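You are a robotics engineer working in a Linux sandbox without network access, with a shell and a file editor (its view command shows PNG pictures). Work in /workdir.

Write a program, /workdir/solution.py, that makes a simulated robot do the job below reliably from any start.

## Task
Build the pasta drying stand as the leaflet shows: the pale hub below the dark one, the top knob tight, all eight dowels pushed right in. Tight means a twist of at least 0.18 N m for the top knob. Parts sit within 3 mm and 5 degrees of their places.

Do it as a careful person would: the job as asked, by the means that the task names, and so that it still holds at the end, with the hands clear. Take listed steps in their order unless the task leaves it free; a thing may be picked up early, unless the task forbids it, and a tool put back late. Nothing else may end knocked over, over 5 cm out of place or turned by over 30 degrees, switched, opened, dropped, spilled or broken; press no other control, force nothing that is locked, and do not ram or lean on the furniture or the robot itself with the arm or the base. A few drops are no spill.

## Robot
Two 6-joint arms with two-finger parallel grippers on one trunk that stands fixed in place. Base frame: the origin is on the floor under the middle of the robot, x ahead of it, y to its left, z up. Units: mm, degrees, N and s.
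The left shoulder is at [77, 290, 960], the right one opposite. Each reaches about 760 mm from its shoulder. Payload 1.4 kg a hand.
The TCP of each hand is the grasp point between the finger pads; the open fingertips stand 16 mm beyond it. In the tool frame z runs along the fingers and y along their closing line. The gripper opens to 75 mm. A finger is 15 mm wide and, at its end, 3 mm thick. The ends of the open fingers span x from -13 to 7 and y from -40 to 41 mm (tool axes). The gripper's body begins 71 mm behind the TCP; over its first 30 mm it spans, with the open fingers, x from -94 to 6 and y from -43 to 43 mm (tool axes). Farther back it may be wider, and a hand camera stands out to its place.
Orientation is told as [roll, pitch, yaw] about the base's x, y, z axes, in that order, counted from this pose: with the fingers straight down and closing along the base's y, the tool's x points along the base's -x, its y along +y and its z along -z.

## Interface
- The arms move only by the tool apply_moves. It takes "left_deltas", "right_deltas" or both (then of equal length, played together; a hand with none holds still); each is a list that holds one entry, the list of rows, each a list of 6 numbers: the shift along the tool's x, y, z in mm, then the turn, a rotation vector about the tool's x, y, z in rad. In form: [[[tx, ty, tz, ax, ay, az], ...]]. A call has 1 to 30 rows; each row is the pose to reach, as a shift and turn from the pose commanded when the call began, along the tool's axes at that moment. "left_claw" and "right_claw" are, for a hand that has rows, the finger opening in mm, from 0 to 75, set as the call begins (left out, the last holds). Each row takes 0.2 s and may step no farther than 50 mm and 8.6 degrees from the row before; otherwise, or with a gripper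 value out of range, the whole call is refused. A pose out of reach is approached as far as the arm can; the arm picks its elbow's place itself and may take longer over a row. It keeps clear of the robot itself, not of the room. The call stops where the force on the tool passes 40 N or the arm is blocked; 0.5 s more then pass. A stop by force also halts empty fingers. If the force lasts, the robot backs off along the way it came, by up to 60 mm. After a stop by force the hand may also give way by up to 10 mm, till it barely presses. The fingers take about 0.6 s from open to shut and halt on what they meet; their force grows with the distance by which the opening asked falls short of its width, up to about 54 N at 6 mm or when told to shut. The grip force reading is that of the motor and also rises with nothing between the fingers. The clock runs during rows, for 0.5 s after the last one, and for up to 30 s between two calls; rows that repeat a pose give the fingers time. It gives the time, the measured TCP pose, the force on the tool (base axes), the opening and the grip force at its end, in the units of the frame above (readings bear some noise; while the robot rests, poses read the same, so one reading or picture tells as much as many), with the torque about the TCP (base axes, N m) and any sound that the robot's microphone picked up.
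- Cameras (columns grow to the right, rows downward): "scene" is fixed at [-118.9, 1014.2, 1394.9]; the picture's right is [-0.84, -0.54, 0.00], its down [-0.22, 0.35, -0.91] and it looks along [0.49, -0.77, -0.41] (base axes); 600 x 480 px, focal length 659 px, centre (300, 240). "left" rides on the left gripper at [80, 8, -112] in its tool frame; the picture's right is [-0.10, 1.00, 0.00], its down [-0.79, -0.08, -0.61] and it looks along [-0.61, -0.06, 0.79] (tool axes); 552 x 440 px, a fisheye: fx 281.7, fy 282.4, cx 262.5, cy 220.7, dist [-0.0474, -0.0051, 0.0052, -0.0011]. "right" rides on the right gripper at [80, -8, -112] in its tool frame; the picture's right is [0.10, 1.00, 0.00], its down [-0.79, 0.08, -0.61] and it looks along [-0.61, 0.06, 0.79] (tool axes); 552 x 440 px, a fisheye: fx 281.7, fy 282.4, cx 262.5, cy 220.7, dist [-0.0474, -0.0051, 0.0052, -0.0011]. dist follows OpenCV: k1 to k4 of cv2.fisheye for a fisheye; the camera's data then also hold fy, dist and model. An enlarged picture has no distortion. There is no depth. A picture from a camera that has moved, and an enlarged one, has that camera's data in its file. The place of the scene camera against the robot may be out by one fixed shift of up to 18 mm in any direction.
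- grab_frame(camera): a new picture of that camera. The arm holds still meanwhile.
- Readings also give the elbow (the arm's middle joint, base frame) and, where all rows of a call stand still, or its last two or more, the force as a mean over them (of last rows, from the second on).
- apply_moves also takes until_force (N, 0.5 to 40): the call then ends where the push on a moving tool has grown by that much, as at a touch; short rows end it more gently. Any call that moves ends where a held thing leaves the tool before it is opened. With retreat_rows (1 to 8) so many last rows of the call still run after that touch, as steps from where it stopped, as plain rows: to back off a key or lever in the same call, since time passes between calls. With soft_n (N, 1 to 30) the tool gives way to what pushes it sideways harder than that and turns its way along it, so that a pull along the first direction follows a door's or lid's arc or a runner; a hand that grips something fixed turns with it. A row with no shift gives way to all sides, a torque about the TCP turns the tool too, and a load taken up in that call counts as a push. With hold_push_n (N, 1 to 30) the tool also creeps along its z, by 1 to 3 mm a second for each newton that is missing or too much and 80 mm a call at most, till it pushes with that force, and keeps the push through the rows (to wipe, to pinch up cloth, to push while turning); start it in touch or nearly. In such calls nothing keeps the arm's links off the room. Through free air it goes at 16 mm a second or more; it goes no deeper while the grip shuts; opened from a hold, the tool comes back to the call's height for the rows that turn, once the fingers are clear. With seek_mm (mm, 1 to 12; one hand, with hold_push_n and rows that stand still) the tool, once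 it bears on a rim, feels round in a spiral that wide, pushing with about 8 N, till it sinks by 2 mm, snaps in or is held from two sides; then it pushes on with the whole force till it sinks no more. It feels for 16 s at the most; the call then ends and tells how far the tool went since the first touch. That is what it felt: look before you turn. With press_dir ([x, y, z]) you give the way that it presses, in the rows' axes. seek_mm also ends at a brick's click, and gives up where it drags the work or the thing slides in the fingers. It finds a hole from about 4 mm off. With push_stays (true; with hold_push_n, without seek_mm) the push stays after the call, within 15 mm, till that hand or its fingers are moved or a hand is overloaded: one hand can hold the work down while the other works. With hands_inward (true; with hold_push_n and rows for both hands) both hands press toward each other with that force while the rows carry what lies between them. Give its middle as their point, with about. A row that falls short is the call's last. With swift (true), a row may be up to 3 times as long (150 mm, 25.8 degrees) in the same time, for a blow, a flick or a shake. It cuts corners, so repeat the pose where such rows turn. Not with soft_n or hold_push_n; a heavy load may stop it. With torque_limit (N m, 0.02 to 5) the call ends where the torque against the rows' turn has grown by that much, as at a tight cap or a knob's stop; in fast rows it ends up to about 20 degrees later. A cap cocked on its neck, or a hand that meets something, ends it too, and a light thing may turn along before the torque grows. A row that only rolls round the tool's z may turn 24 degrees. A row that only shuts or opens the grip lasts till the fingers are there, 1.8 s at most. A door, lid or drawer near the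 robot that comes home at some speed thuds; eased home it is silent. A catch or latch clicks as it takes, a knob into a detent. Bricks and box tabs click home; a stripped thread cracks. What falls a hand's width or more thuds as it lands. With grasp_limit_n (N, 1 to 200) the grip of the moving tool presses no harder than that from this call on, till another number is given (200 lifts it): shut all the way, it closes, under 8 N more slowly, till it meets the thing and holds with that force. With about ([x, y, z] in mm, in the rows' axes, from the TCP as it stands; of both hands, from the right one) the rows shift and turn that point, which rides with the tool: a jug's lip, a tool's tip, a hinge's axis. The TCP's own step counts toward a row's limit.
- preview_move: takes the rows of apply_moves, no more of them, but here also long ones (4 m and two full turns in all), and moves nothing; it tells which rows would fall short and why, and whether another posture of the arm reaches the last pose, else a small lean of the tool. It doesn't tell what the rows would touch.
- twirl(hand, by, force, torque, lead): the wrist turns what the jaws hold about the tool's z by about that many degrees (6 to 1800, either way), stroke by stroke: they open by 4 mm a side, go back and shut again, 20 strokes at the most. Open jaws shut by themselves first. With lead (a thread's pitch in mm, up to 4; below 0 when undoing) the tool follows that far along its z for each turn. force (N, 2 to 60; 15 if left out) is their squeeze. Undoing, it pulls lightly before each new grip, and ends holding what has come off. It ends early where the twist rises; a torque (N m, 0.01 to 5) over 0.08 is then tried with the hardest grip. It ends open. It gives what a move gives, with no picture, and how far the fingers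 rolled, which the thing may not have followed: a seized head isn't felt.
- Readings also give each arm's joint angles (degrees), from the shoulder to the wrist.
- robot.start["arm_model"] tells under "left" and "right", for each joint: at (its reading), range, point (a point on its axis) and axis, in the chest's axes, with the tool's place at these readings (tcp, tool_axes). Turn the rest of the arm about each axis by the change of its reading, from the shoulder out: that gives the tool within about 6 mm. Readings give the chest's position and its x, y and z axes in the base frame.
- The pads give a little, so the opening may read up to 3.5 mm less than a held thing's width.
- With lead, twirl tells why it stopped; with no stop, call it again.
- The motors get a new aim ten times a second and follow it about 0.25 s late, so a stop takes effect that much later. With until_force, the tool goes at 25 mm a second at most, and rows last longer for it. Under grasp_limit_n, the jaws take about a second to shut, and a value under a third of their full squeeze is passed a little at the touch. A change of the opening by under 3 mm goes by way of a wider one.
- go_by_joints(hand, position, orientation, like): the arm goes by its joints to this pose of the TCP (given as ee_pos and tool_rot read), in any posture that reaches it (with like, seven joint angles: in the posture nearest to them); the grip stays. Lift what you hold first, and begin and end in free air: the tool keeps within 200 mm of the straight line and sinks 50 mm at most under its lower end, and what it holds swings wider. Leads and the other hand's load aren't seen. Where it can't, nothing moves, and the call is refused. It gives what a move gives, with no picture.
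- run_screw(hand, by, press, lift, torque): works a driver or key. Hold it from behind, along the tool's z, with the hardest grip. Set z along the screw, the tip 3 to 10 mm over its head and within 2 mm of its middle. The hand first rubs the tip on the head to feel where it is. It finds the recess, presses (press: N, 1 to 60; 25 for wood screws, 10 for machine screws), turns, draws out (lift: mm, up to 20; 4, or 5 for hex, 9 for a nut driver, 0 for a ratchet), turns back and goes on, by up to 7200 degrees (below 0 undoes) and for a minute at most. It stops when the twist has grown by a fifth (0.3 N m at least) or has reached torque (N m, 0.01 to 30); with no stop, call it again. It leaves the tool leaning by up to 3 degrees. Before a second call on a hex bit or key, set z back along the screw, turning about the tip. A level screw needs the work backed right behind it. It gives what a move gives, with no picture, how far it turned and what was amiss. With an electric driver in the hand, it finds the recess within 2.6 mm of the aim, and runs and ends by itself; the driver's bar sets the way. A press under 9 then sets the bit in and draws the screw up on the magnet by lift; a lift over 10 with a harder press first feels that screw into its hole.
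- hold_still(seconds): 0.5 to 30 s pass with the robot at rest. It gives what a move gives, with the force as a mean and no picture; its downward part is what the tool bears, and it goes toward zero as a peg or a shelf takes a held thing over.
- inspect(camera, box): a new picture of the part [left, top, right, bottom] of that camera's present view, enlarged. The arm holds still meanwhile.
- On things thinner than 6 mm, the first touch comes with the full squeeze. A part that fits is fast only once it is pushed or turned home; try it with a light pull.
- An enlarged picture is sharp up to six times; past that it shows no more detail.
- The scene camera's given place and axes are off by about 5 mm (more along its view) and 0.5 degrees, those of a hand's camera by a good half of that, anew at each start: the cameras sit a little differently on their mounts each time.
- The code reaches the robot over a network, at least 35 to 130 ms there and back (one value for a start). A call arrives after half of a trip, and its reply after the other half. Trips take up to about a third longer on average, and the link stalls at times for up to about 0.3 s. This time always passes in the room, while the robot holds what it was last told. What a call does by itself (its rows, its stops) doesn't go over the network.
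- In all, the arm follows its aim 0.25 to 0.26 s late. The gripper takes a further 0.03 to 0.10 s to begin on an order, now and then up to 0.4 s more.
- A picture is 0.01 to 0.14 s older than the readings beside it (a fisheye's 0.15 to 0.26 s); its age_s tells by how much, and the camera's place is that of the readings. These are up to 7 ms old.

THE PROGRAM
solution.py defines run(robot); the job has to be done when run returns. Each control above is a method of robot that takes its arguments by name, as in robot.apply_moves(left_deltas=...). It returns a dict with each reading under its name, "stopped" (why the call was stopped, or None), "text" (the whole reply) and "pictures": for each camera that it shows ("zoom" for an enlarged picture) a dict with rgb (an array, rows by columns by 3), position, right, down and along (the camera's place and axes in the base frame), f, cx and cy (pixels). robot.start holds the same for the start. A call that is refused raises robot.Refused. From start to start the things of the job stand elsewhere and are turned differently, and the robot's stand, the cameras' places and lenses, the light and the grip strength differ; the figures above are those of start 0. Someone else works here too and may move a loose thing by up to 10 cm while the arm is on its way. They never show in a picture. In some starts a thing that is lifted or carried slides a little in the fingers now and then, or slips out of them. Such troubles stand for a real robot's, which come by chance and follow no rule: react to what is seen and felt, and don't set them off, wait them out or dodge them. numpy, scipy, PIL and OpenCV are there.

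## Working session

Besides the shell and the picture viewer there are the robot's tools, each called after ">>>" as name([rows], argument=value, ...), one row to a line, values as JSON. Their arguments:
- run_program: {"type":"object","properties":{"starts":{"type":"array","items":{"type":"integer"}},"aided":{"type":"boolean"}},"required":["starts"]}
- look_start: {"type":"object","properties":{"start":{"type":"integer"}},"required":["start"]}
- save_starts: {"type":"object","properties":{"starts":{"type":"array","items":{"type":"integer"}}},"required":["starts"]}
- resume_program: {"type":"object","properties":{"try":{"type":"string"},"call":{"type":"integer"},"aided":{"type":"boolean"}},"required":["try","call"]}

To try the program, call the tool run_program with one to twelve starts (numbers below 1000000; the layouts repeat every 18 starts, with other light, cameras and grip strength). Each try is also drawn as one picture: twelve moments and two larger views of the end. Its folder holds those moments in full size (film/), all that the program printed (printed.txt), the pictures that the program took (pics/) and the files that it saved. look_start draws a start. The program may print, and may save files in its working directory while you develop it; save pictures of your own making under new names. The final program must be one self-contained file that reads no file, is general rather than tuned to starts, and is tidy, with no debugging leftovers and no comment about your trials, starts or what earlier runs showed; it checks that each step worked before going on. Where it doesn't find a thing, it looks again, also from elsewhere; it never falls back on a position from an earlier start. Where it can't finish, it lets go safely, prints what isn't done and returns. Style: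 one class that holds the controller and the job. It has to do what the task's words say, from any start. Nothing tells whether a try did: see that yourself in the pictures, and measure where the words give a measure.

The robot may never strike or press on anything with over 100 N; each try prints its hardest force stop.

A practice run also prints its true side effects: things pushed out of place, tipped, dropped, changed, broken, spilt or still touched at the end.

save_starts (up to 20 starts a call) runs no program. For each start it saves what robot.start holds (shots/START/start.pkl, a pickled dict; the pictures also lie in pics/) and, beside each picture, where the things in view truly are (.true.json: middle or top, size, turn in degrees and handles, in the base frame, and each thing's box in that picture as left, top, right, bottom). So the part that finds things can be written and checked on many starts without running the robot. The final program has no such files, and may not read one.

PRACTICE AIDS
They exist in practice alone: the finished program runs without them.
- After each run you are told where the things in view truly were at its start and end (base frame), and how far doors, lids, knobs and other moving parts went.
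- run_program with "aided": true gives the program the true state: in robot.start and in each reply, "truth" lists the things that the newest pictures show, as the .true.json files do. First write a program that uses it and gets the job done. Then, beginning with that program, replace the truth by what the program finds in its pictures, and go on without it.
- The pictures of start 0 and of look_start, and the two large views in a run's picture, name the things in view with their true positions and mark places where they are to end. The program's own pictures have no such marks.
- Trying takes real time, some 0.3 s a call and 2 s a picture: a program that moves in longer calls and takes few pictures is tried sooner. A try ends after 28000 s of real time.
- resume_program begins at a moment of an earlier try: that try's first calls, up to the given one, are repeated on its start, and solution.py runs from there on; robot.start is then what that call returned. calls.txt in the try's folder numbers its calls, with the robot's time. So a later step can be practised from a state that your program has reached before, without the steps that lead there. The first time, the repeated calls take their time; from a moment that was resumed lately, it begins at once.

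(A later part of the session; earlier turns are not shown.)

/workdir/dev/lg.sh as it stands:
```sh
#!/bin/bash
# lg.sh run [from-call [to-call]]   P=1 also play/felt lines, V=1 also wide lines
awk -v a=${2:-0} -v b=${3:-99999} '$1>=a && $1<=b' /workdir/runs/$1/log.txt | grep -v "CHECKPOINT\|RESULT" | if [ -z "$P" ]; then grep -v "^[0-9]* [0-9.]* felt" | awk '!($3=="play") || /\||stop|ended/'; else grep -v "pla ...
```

```bash
cd /workdir; P=1 W=330 bash dev/lg.sh 039_start19 92 106 | grep -v " look "; echo; P=1 W=330 bash dev/lg.sh 039_start27 140 158 | grep -v " look "
```

```text
92 play r 2 F [-5. 2. 0.] w 25.1 at [496.1 -450.3 762.5] 
93 play r 2 {'right_claw': 44.0} F [1. 0. -0.] w 44.3 at [496.6 -449.5 762.2] 
94 play r 4 F [-0. -0. -1.] w 44.3 at [499. -448.7 802.6] 
98 play r 11 F [3. -1. 1.] w 44.3 at [275.1 -379.2 989.9] 
99 play l 14 {'left_claw': 66.0} F [-5. 1. 0.] w 66.2 at [617.7 201.8 818.9] 
102 identify dowel [676. 429.] dowel False [0.9]
103 identify dowel [799. 195.] dowel False [0.4]
104 identify dowel [676. 429.] dowel False [0.]
105 identify dowel [799. 195.] dowel False [0.4]
106 identify dowel [676. 429.] dowel False [0.]

142 pick error cross [0.1 0.5 0.1 -0.6 -0.0 0.0]
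143 play l 1 {'left_claw': 0.0} F [1. -0. -0.] w 43.8 at [376.5 135.6 760.9] 
144 play l 5 F [-1. 0. -3.] w 43.8 at [373. 136.7 804.] 
147 held error [-0.4 -0.2 -0.0 0.8 -0.2 0.0]
148 play l 18 F [-8. 8. -3.] w 43.8 at [381.4 -40.9 828.3] 
149 play r 17 {'right_claw': 75.0} F [2. -1. 1.] w 75.0 at [359.1 -191.6 897.8] 
154 SEEN [-2.9 4.4 33.6 3.3 -0.5 0.6] foot [354.5 -16.4]
155 play l 5 F [2. -3. -2.] w 43.8 at [378.2 -46.1 801.8] 
158 SEEN [4.5 1.4 8.9 0.3 -2.5 0.1] foot [354.5 -16.4]
```

```bash
cd /workdir; W=200 bash dev/lg.sh 039_start22 55 229 | grep -v " look \|identify.*False"
```

```text
57 identify dowel [550. 459.] dowel True [0.9]
58 identify dowel [508. 462.] dowel True [0.9]
59 identify dowel [466. 468.] dowel True [0.9]
70 identify foot [325. 144.] foot True [1.4 1.2 1.1]
70 DONE first_look cpu 19 05:18
70 site 5.5 [340. 15. -30.]
74 identify dowel [547. 456.] dowel True [0.9]
82 pick error foot [0.5 0.5 2.0 0.1 -0.3 0.0]
87 held error [1.2 -0.0 2.7 0.3 -0.0 -0.1]
99 DONE lay_foot cpu 43 05:19
99 put aside post
109 pick error post [-0.4 0.5 1.1 0.3 -0.2 0.0]
111 TROUBLE the post has slipped out Blocked < fit make_room put_aside move pick check_hold
112 TROUBLE stopped in row 2 (right hand): the held thing left the tool; the commanded pose is now the measured one Blocked < recover let_go relax play
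115 plan cross left 2.8
129 pick error cross [0.0 -1.0 -0.3 -0.4 -0.0 0.1]
134 held error [-0.2 1.3 -3.4 7.9 0.4 -0.4]
135 TROUBLE the seat of the cross cannot be seen Blocked < fit present
135 put aside cross
148 plan cross left 1.1
158 pick error cross [-0.1 -1.3 0.7 -0.3 0.5 0.1]
160 TROUBLE stopped in row 5 (left hand): the held thing left the tool; the commanded pose is now the measured one Blocked < fit pick slide follow play
168 identify foot [445. 279.] cross True [1.5 1.5 1.4]
169 identify cross [439. 279.] cross True [1.5 1.4 1.4]
169 plan cross left 1.1
179 pick error cross [-0.6 0.4 0.6 0.1 0.1 0.0]
184 held error [-1.1 0.1 0.4 -1.2 -0.2 0.0]
185 TROUBLE the seat of the cross cannot be seen Blocked < fit present
185 plan cross left 0.6
186 TROUBLE the seat of the cross cannot be seen Blocked < fit present
186 put aside cross
199 plan cross left 1.1
208 pick error cross [0.8 -0.4 -0.3 0.0 0.0 0.1]
213 held error [0.1 0.0 -0.3 -1.1 -0.2 0.0]
214 TROUBLE the seat of the cross cannot be seen Blocked < fit present
214 plan cross left 0.7
215 TROUBLE the seat of the cross cannot be seen Blocked < fit present
215 put aside cross
229 DONE clear_hands cpu 64 05:23
```

```bash
cd /workdir && ls src && wc -l src/*
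```

```text
__pycache__
a_space.py
b_shapes.py
c_vision.py
d_sense.py
e_move.py
f_plan.py
g_fit.py
h_job.py
      0 src/__pycache__
    177 src/a_space.py
    219 src/b_shapes.py
    452 src/c_vision.py
    332 src/d_sense.py
    233 src/e_move.py
    300 src/f_plan.py
    383 src/g_fit.py
    411 src/h_job.py
   2507 totalwc: src/__pycache__: Is a directory
```

```bash
cd /workdir && P=1 W=330 bash dev/lg.sh 039_start19 100 119
```

```text
102 identify dowel [676. 429.] dowel False [0.9]
103 identify dowel [799. 195.] dowel False [0.4]
104 identify dowel [676. 429.] dowel False [0.]
105 identify dowel [799. 195.] dowel False [0.4]
106 identify dowel [676. 429.] dowel False [0.]
107 identify dowel [799. 195.] dowel False [0.4]
108 identify foot [682. 204.] cross False [0.8 0.8 0.6]
109 identify dowel [676. 432.] dowel False [0.]
110 identify dowel [799. 195.] dowel False [0.4]
112 look l:foo100
113 play l 5 F [-2. 1. -1.] w 66.2 at [615.8 201.7 770.4] 
115 look l:foo81
118 pick error foot [-12.8 -1.2 -13.1 0.7 -2.3 -0.3]
119 play l 1 {'left_claw': 0.0} F [3. -2. 2.] w 44.2 at [619.3 202. 770.6] 
119 TROUBLE out of reach Blocked < lay_foot move pick slide follow reach
119 TROUBLE out of reach Blocked < recover slide follow reach
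119 TROUBLE out of reach Blocked < recover slide follow reach
119 TROUBLE out of reach Blocked < recover slide follow reach
119 TROUBLE out of reach Blocked < recover slide follow reach
119 TROUBLE out of reach Blocked < recover slide follow reach
119 TROUBLE out of reach Blocked < recover slide follow reach
119 TROUBLE out of reach Blocked < recover slide follow reach
119 TROUBLE out of reach Blocked < clear_hands recover slide follow reach
119 TROUBLE out of reach Blocked < recover slide follow reach
119 TROUBLE out of reach Blocked < recover slide follow reach
119 TROUBLE out of reach Blocked < recover slide follow reach
119 TROUBLE out of reach Blocked < recover slide follow reach
119 TROUBLE out of reach Blocked < recover slide follow reach
119 TROUBLE out of reach Blocked < recover slide follow reach
119 TROUBLE out of reach Blocked < recover slide follow reach
```

```bash
cd /workdir && P=1 W=330 bash dev/lg.sh 039_start27 150 171
```

```text
154 look l:cro89 l:foo97 r:cro99 r:foo100
154 SEEN [-2.9 4.4 33.6 3.3 -0.5 0.6] foot [354.5 -16.4]
155 play l 5 F [2. -3. -2.] w 43.8 at [378.2 -46.1 801.8] 
158 look l:cro93 l:foo97 r:cro100 r:foo98
158 SEEN [4.5 1.4 8.9 0.3 -2.5 0.1] foot [354.5 -16.4]
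161 play l 10 F [6. -4. 1.] w 43.8 at [381.4 -48.4 792.9] 
161 felt [4.5 5.5 0.4 1.0 -2.8 0.2]
162 play l 5 F [5. -4. 2.] w 43.8 at [381.2 -46.9 791.8] 
162 felt [3.6 4.3 -0.6 1.0 -2.9 0.1]
163 play l 5 F [0. -0. -1.] w 43.8 at [380.5 -44.4 791.3] 
163 felt [2.4 2.0 -0.9 0.7 -3.3 -0.0]
164 play l 5 F [2. -1. 2.] w 43.8 at [382.2 -43.8 791.5] 
164 felt [0.9 2.8 -0.9 0.9 -3.4 0.1]
165 play l 5 F [-3. 1. -2.] w 43.8 at [385.1 -41.5 791.] 
165 felt [-2.8 3.1 -1.1 0.6 -3.4 0.0]
166 play l 5 F [0. -2. -2.] w 43.8 at [384.9 -39.2 782.8] 
166 felt [-4.2 1.2 -9.0 0.2 -3.5 0.1]
167 play l 9 F [1. 1. 1.] w 43.8 at [384.2 -43.7 777.5] 
167 felt [-1.9 4.0 -14.7 0.7 -0.0 0.0]
171 look l:cro95 l:foo91 r:cro100 r:foo98
171 SEEN [-0.4 2.9 -14.5 0.5 0.4 0.5] foot [356.7 -15.5]
171 TROUBLE out of reach Blocked < fit enter drag push press reach
171 TROUBLE out of reach Blocked < recover back_out push press reach
171 TROUBLE out of reach Blocked < recover slide follow reach
171 TROUBLE out of reach Blocked < recover slide follow reach
171 TROUBLE out of reach Blocked < recover slide follow reach
171 TROUBLE out of reach Blocked < recover slide follow reach
171 TROUBLE out of reach Blocked < recover slide follow reach
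171 TROUBLE out of reach Blocked < recover slide follow reach
171 TROUBLE out of reach Blocked < clear_hands recover slide follow reach
171 TROUBLE out of reach Blocked < recover slide follow reach
171 TROUBLE out of reach Blocked < recover slide follow reach
171 TROUBLE out of reach Blocked < recover slide follow reach
171 TROUBLE out of reach Blocked < recover slide follow reach
171 TROUBLE out of reach Blocked < recover slide follow reach
171 TROUBLE out of reach Blocked < recover slide follow reach
171 TROUBLE out of reach Blocked < recover slide follow reach
```

```bash
cd /workdir && cat src/a_space.py src/e_move.py
```

```text
"""Builds the pasta drying stand of the leaflet with two arms and their hand cameras.

Units are mm, degrees and N. Poses are 4 x 4 matrices; most helpers also take stacks of them.
"""
import itertools
from collections import namedtuple

import cv2
import numpy as np
from scipy.linalg import block_diag
from scipy.sparse.csgraph import dijkstra
from scipy.spatial import ConvexHull
from scipy.spatial.distance import cdist
from scipy.spatial.transform import Rotation

TABLE = 740.0
EYE = np.eye(4)


# ---------------------------------------------------------------- poses

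def pose(rotation, position):
    m = np.zeros(np.broadcast_shapes(np.shape(rotation)[:-2], np.shape(position)[:-1]) + (4, 4))
    m[..., :3, :3], m[..., :3, 3], m[..., 3, 3] = rotation, position, 1.0
    return m


def shift(x=0.0, y=0.0, z=0.0):
    return pose(EYE[:3, :3], np.stack(np.broadcast_arrays(x, y, z), -1))


def rot(axis, degrees):
    c, s = np.cos(np.radians(degrees)), np.sin(np.radians(degrees))
    i, j = ((1, 2), (2, 0), (0, 1))["xyz".index(axis)]
    m = np.tile(EYE, np.shape(c) + (1, 1))
    m[..., i, i], m[..., j, j], m[..., i, j], m[..., j, i] = c, c, -s, s
    return m


def turns(step, stop=360):
    return rot("z", np.arange(0.0, stop, step))


def inv(m):
    back = m[..., :3, :3].swapaxes(-1, -2)
    return pose(back, -(back @ m[..., :3, 3:])[..., 0])


def carry(m, points):
    return np.asarray(points, float) @ m[..., :3, :3].swapaxes(-1, -2) + (
        m[..., None, :3, 3] if np.ndim(points) > 1 else m[..., :3, 3])


def twist(m):
    """A pose as a shift and a rotation vector (rad)."""
    turns = Rotation.from_matrix(m[..., :3, :3].reshape(-1, 3, 3)).as_rotvec()
    return np.concatenate([m[..., :3, 3], turns.reshape(m.shape[:-2] + (3,))], -1)


def untwist(v):
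    turns = Rotation.from_rotvec(v[..., 3:].reshape(-1, 3)).as_matrix()
    return pose(turns.reshape(v.shape[:-1] + (3, 3)), v[..., :3])


def adjoint(m):
    r, (x, y, z) = m[:3, :3], m[:3, 3]
    a = np.zeros((6, 6))
    a[:3, :3], a[3:, 3:], a[:3, 3:] = r, r, np.array([[0, -z, y], [z, 0, -x], [-y, x, 0]]) @ r
    return a


def between(a, b, shares):
    """Poses on the straight way from a to b."""
    return a @ untwist(np.asarray(shares, float)[..., None] * twist(inv(a) @ b))


def apart(a, b):
    """The distance and the angle between two poses."""
    step = twist(inv(a) @ b)
    return np.linalg.norm(step[..., :3], axis=-1), np.degrees(np.linalg.norm(step[..., 3:], axis=-1))


def angle(a, b):
    return np.degrees(np.arccos(np.clip(dot(unit(a), unit(b)), -1, 1)))


def unit(v):
    v = np.asarray(v, float)
    return v / np.maximum(np.linalg.norm(v, axis=-1, keepdims=True), 1e-12)


def dot(a, b):
    return (a * b).sum(-1)


def grid(*axes):
    """All combinations of the given values, as one flat array for each axis."""
    return [a.ravel() for a in np.meshgrid(*axes, indexing="ij")]


def spread(mm, degrees):
    """Standard deviations of a pose along and about its own axes."""
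    return np.r_[np.broadcast_to(mm, 3), np.radians(np.broadcast_to(degrees, 3))]


# ---------------------------------------------------------------- arm kinematics

SIDE = {"left": -1.0, "right": 1.0}
DOWN = pose(np.diag([-1.0, 1.0, -1.0]), [0, 0, 0])
FLANGE = pose([[0, 0, 1], [0, 1, 0], [-1, 0, 0]], [166.3, 0, -44])
JOINT_LOW = np.array([-100.0, -60.0, 16.0, -88.0, 8.0, -118.0])
JOINT_HIGH = np.array([100.0, 118.0, 165.0, 88.0, 172.0, 118.0])


def pointing(yaw, tilt, roll=0.0):
    """A tool rolled about its fingers, then tilted from straight down toward the heading `yaw`."""
    return rot("z", yaw) @ rot("y", -np.asarray(tilt)) @ rot("z", roll) @ DOWN


def links(hand, q):
    """The frames of the six joints and of the tool."""
    s, q = SIDE[hand], np.moveaxis(q, -1, 0)
    steps = (shift(60, -300 * s, 960) @ rot("z", s * q[0]), shift(20) @ rot("y", q[1]),
             shift(z=264) @ rot("y", q[2] - 90), shift(245, 0, 60) @ rot("y", q[3]),
             shift(74) @ rot("z", -s * (q[4] - 90)), rot("x", s * q[5]), FLANGE)
    return list(itertools.accumulate(steps, np.matmul))


def forward(hand, q):
    return links(hand, q)[-1]


def inverse(hand, tool):
    """The joint angles for a tool pose, NaN where it is out of reach."""
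    s, flange = SIDE[hand], tool @ inv(FLANGE)
    x, y, z = np.moveaxis(flange[..., :3, 3] - [60, -300 * s, 960], -1, 0)
    heading = np.degrees(np.arctan2(y, x))
    r = rot("z", -heading) @ flange
    pitch, yaw = np.arctan2(-r[..., 2, 0], r[..., 0, 0]), np.arcsin(np.clip(r[..., 1, 0], -1, 1))
    roll = np.arctan2(-r[..., 1, 2], r[..., 1, 1])
    u, v = np.hypot(x, y) - 20 - 74 * np.cos(pitch), z + 74 * np.sin(pitch)
    upper, fore, span = 264.0, np.hypot(245, 60), np.hypot(u, v)
    span = np.where((span > 30) & (span < upper + fore - 0.01), span, np.nan)
    shoulder = np.arctan2(u, v) - np.arccos((upper ** 2 + span ** 2 - fore ** 2) / (2 * upper * span))
    elbow = np.pi + np.arctan2(60, 245) - np.arccos((upper ** 2 + fore ** 2 - span ** 2) / (2 * upper * fore))
    return np.degrees(np.stack([s * np.radians(heading), shoulder, elbow, pitch - shoulder - elbow + np.pi / 2,
                                np.pi / 2 - s * yaw, s * roll], -1))


def leeway(q):
    """How many degrees the joints are from their nearest limit."""
    return np.nan_to_num(np.minimum(q - JOINT_LOW, JOINT_HIGH - q), nan=-99.0).min(-1)


def joint_axes(hand, frames):
    s = SIDE[hand]
    return np.stack([sign * f[..., :3, i] for f, i, sign in zip(frames, (2, 1, 1, 1, 2, 0), (s, 1, 1, 1, -s, s))], -2)


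def joint_slopes(hand, q):
    """How the tool moves, in its own axes, for a degree of each joint."""
    frames = links(hand, q)
    axes, tool = joint_axes(hand, frames), frames[-1]
    arms = tool[:3, 3] - np.array([f[:3, 3] for f in frames[:6]])
    return np.radians(np.c_[np.cross(axes, arms) @ tool[:3, :3], axes @ tool[:3, :3]].T)


def joint_loads(hand, q):
    """The torque (N m) that the arm's weight puts on each joint."""
    frames = links(hand, q)
    axes, loads = joint_axes(hand, frames), np.zeros(np.shape(q))
    masses = ([0, 0, 132], 1.3), ([122, 0, 55], 1.0), ([55, 0, 40], 0.45), ([5, 0, 0], 0.4), ([70, 0, 0], 0.7)
    for link, (centre, mass) in enumerate(masses, 1):
        for j in range(link + 1):
            arm = carry(frames[link], centre) - frames[j][..., :3, 3]
            loads[..., j] += dot(np.cross(arm, [0, 0, -9.81e-3 * mass]), axes[..., j, :])
    return loads
from d_sense import *

FRICTION = np.array([0.27, 1.05, 0.35, 0.4, 0.5, 0.38])
SCATTER = np.array([0.1, 0.22, 0.22, 0.12, 0.12, 0.1])
SAG = np.array([0, 0.15, 0.1, 0, 0, 0])
STIFFNESS = np.array([80.0, 80.0, 80.0, 10.0, 10.0, 10.0])
WEIGHTS = {"foot": 2.0, "cross": 2.0, "post": 0.9, "pale": 0.4, "dark": 0.4}
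LEVERS = np.array([8.0, 8.0, 7.0, 4.5, 3.5, 2.0])
LINK_BALLS = {1: [[0, 0, z, 50] for z in (200, 264)],
              2: [[x, 0, 60, 46] for x in (50, 115, 180, 245)],
              3: [[40, 0, 30, 46], [74, 0, 45, 42]]}
UP = np.array([0.0, 0.0, 1.0])


class Motion(Senses):

    # ------------------------------------------------------------ room

    def load(self, arm):
        """Balls, in the tool's axes, that fill what rides in a hand."""
        return [np.c_[carry(inv(arm.world) @ thing.world, thing.shape.balls[:, :3]), thing.shape.balls[:, 3]]
                for thing in self.riders(arm)]

    def balls(self, arm, q, width, load=()):
        """Centres and radii of balls that fill an arm at each of the joint angles q."""
        opened = np.array([0, width / 2, 0, 0])
        hand = np.vstack([SHAPES["finger+"].balls + opened, SHAPES["finger-"].balls - opened,
                          SHAPES["palm"].balls + [0, 0, 0, 3], *load])
        frames = links(arm.name, q)
        groups = [(arm.true_pose(q), hand)] + [(frames[i], np.array(balls)) for i, balls in LINK_BALLS.items()]
        return (np.concatenate([carry(frame, balls[:, :3]) for frame, balls in groups], -2),
                np.concatenate([balls[:, 3] for _, balls in groups]))

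    def clearance(self, arm, q, width, load=(), ignore=(), floor=TABLE, other_at=None):
        """How far (up to 40 mm) an arm keeps from the table, the things and the other arm at each of q."""
        centres, radii = self.balls(arm, q, width, load)
        gaps = np.minimum(centres[..., 2] - np.where(radii < 8, floor, TABLE) - radii, 40.0)
        radii = np.broadcast_to(radii, gaps.shape)
        low, high = centres - radii[..., None] - 40, centres + radii[..., None] + 40
        for thing in self.things + self.fixtures:
            if thing not in ignore and arm not in thing.chain():
                corners = self.extent(thing)
                near = ((high > corners.min(0)) & (low < corners.max(0))).all(-1)
                if near.any():
                    distance = thing.shape.distance(carry(inv(thing.world), centres[near]))
                    gaps[near] = np.minimum(gaps[near], distance - radii[near])
        other = self.other(arm)
        if other not in ignore:
            points, sizes = self.balls(other, other.joints if other_at is None else other_at, other.width)
            points, sizes = points.reshape(-1, 3), np.resize(sizes, points.size // 3)
            near = ((high > points.min(0) - 65) & (low < points.max(0) + 65)).all(-1)
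            distance = (cdist(centres[near], points) - sizes).min(-1, initial=99.0)
            gaps[near] = np.minimum(gaps[near], distance - radii[near] - 14)
        return gaps.min(-1)

    def route(self, arm, goal, margin):
        """Joint angles from the present ones to the goal between which the arm and its load pass freely, or None."""
        ends, load, random = np.array([arm.joints, goal]), self.load(arm), np.random.default_rng(self.setbacks)
        at_ends = self.clearance(arm, ends, arm.width, load)

        def free(a, b):
            q = np.linspace(a, b, int(np.abs(b - a) @ LEVERS / 12) + 2)
            gone = np.maximum(np.linalg.norm((q[:, None] - ends) * LEVERS, axis=-1) - 1000 / margin, 0)
            needed = np.minimum((at_ends - 1.5 + 0.15 * gone).min(1), margin)
            return all((self.clearance(arm, q[i::4], arm.width, load) >= needed[i::4]).all()
                       for i in range(min(len(q), 4)))

        if free(*ends):
            return ends
        around = np.vstack([ends, ends.mean(0), arm.rest])[random.integers(4, size=500)]
        raised = shift(*random.normal([0, 0, 60], 60, (250, 3)).T) @ forward(arm.name, around[:250])
        up, back = grid((0, 40, 90), (0, 40, 90))
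        backed = shift(z=up[1:]) @ forward(arm.name, ends[:, None]) @ shift(z=-back[1:])
        vias = np.vstack([inverse(arm.name, np.vstack([*backed, raised])), arm.rest,
                          around[250:] + random.normal(0, 1, (250, 6)) * 130 / LEVERS])
        vias = vias[leeway(vias) > 2]
        nodes = np.vstack([ends, vias[self.clearance(arm, vias, arm.width, load) > margin + 3]])
        length, passed = cdist(nodes * LEVERS, nodes * LEVERS), set()
        cost = length + 120
        for _ in range(500):
            total, before = dijkstra(cost, indices=1, return_predecessors=True)
            if np.isinf(total[0]):
                break
            path = [0]
            while path[-1] != 1:
                path.append(before[path[-1]])
            for a, b in set(itertools.pairwise(path)) - passed:
                if not free(nodes[a], nodes[b]):
                    alike = np.exp(-np.square(length[[a, b]] / (0.4 * length[a, b])))  # ways like it may be blocked too
                    cost += (np.outer(*alike) + np.outer(*alike[::-1])) * 0.2 * length
                    cost[a, b] = cost[b, a] = np.inf
                    break
                passed.add((a, b))
            else:
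                return nodes[path]
        return None

    # ------------------------------------------------------------ moving

    def aims(self, arm, q, force=np.zeros(3), at=np.zeros(3)):
        """What to command so that the soft joints stand at q, bear their load and push with a force at a tool point."""
        frames = links(arm.name, q)
        axes, origins = joint_axes(arm.name, frames), np.stack([f[..., :3, 3] for f in frames[:6]], -2)
        pushes = [(at, force)]
        if arm.held:
            pushes.append((carry(arm.held.local, arm.held.shape.middle()), WEIGHTS.get(arm.held.name, 0.15) * UP))
        torque = sum(dot(np.cross(carry(frames[-1], point)[..., None, :] - origins, push[..., None, :]), axes)
                     for point, push in pushes)
        return q - SAG + np.degrees(torque / 1000 / STIFFNESS)

    def play(self, arm, aims, claw=None, partner=None, **options):
        """Sends the motors through joint angles, a row for each; `partner` holds those of the other arm."""
        arms, aims = ([arm], [aims]) if partner is None else ([arm, self.other(arm)], [aims, partner])
        aims = np.stack([np.vstack([a.command, rows]) for a, rows in zip(arms, aims)], 1)
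        aims = np.clip(aims, JOINT_LOW + 0.3, JOINT_HIGH - 0.3)
        poses = np.stack([forward(a.name, aims[:, i]) for i, a in enumerate(arms)], 1)
        mm, degrees = apart(poses[:-1], poses[1:])
        splits = np.maximum(mm / 47, degrees / 8.2).max(1).astype(int) + 1
        aims = np.vstack([np.linspace(a, b, n + 1)[1:] for a, b, n in zip(aims, aims[1:], splits)])
        if claw is not None:
            options[arm.name + "_claw"], arm.gripping = float(claw), claw == 0
        for rows in np.array_split(aims, (len(aims) + 29) // 30):
            steps = [inv(forward(a.name, a.command)) @ forward(a.name, rows[:, i]) for i, a in enumerate(arms)]
            deltas = {a.name + "_deltas": [twist(step).tolist()] for a, step in zip(arms, steps)}
            reply = self.read(self.robot.apply_moves(**deltas, **options))
            self.moved = True
            for i, a in enumerate(arms):
                a.command = a.joints if reply["stopped"] else rows[-1, i]
            self.note("play", arm, len(rows), options)
            if reply["stopped"] or "out of reach" in reply["text"]:
                self.left.in_step = self.right.in_step = False
                raise Blocked(reply["stopped"] or "out of reach")

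    def fall_in_step(self, arm):
        """Makes the commanded pose known again."""
        if not arm.in_step:
            q = np.clip(self.aims(arm, arm.joints), JOINT_LOW + 1.5, JOINT_HIGH - 1.5)
            aim = forward(arm.name, q)
            turn = Rotation.from_matrix((aim @ DOWN)[:3, :3]).as_euler("xyz", degrees=True)
            self.read(self.robot.go_by_joints(hand=arm.name, position=aim[:3, 3].tolist(), orientation=turn.tolist()))
            arm.command, arm.in_step = q, True

    @staticmethod
    def paced(arm, q, pace):
        """Joint angles along a fine path, with steps up to `pace` mm and a gentle start and end."""
        poses = forward(arm.name, q)
        mm, degrees = apart(poses[:-1], poses[1:])
        gone = np.r_[0, np.cumsum(np.max([mm, 5.5 * degrees, 4 * np.abs(np.diff(q, axis=0)).max(1)], 0) + 1e-6)]
        for count in itertools.count(1):
            steps = np.minimum(np.minimum(np.arange(1, count + 1), np.arange(count, 0, -1)) * 12.0, pace)
            if steps.sum() >= gone[-1]:
                at = np.cumsum(steps) / steps.sum() * gone[-1]
                return np.transpose([np.interp(at, gone, joint) for joint in q.T])

    def reach(self, arm, tools):
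        q = arm.joints_for(tools)
        if (leeway(q) < 0.3).any():
            raise Blocked("out of reach")
        return q

    def try_travel(self, arm, goal, claw=None):
        """Takes an arm through free air to joint angles, and tells whether there was a way."""
        self.fall_in_step(arm)
        for margin, pace in ((22, 42), (11, 24)):
            if np.isfinite(goal).all() and (route := self.route(arm, goal, margin)) is not None:
                path = [self.paced(arm, np.linspace(a, b, 40), pace) for a, b in itertools.pairwise(route)]
                self.play(arm, self.aims(arm, np.vstack(path)), claw)
                return True
        return False

    def travel(self, arm, goal, claw=None):
        if not self.try_travel(arm, goal, claw):
            arm.dead_ends += 1
            raise Blocked("no free way")

    def park(self, arm):
        """Takes an empty arm out of the way."""
        places = np.array([arm.outlook(270, y, 990, 0, 10) for y in (380, 450, 520)])
        goal = places[self.clearance(arm, places, arm.width).round().argmax()]
        if np.abs(goal - arm.joints).max() > 3:
            self.travel(arm, goal)

    def follow(self, arm, tools, pace=20, force=np.zeros(3), **options):
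        """Takes the tool along a fine path, the motors leading by what friction takes; the fingers go first."""
        q = self.paced(arm, self.reach(arm, tools), pace)
        lead = np.clip(np.diff(np.vstack([arm.joints, q]), axis=0) / 0.15, -1, 1) * FRICTION * 0.9
        aims = self.aims(arm, q, force)
        wait = [arm.command] * (2 if "claw" in options else 0)
        self.play(arm, np.vstack([*wait, aims + lead, aims[-1] + lead[-1] / 2]), **options)

    def slide(self, arm, tool, pace=20, **options):
        self.follow(arm, between(arm.world, tool, np.linspace(0, 1, 21)), pace, **options)

    def withdraw(self, arm, distance=40.0):
        """Takes an open hand off what it held, by the way that leaves it most room."""
        up, tilt, back = grid((0, 0.5, 1), (0, -10, 10), (1, 0.6, 0.25, 0))
        goals = shift(z=up * distance) @ arm.world @ rot("y", tilt) @ shift(z=-back * distance)
        q = arm.joints_for(between(arm.world, goals[:, None], np.linspace(0.2, 1, 5)))
        reached = np.flatnonzero((leeway(q) > 0.5).all(1))
        if len(reached):
            gaps = np.minimum(self.clearance(arm, q[reached], arm.width), [4, 6, 8, 12, 16])
            merit = gaps.sum(1) + 3 * gaps.min(1) - (up + np.abs(tilt) / 10 - back)[reached]
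            self.slide(arm, goals[reached[merit.argmax()]], 25)

    def settle(self, arm, tool, at=EYE, within=1.0, rounds=3):
        """Brings a frame on the tool to where it is at a pose close by, with the joints that are worth moving."""
        for _ in range(rounds):
            off = twist(inv(arm.world @ at) @ tool @ at) / spread(1, 0.6)
            if np.linalg.norm(off) < within:
                return
            slopes = adjoint(inv(at)) @ joint_slopes(arm.name, arm.joints) / spread(1, 0.6)[:, None]
            chosen = np.transpose(grid(*[(0, 1)] * 6))[:, None] * slopes
            steps = np.linalg.pinv(chosen) @ off
            step = steps[(np.square(steps @ slopes.T - off).sum(1) + np.square(chosen * SCATTER).sum((1, 2))).argmin()]
            way, goal = np.sign(step.round(3)), arm.joints + step
            if not way.any():
                return
            lead = (way > 0).astype(int), np.arange(6)
            self.play(arm, self.aims(arm, goal) + way * FRICTION * arm.drag[lead] * np.array([[1], [1], [0]]))
            arm.drag[lead] = np.clip(arm.drag[lead] + 0.6 * way * (goal - arm.joints) / FRICTION, 0.2, 1.8)

    def press(self, arm, tools, forces, at, shake=1.4, partner=None):
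        """Leads the tool through poses while it pushes with forces at a tool point, shaking its joints free."""
        aims = self.aims(arm, self.reach(arm, tools), forces, at)
        beat = np.r_[0.6, (-1.0) ** np.arange(1, len(aims) - 1), 0][:, None]
        self.play(arm, aims + shake * beat * FRICTION * [1, 1, -1, -1, 1, 1], partner=partner)

    def relax(self, arm):
        """Takes all push off an arm where it stands."""
        self.play(arm, np.linspace(arm.command, self.aims(arm, arm.joints), 3)[1:])

    def grip(self, arm, width, force=200):
        self.play(arm, [arm.command], width, grasp_limit_n=force)
```

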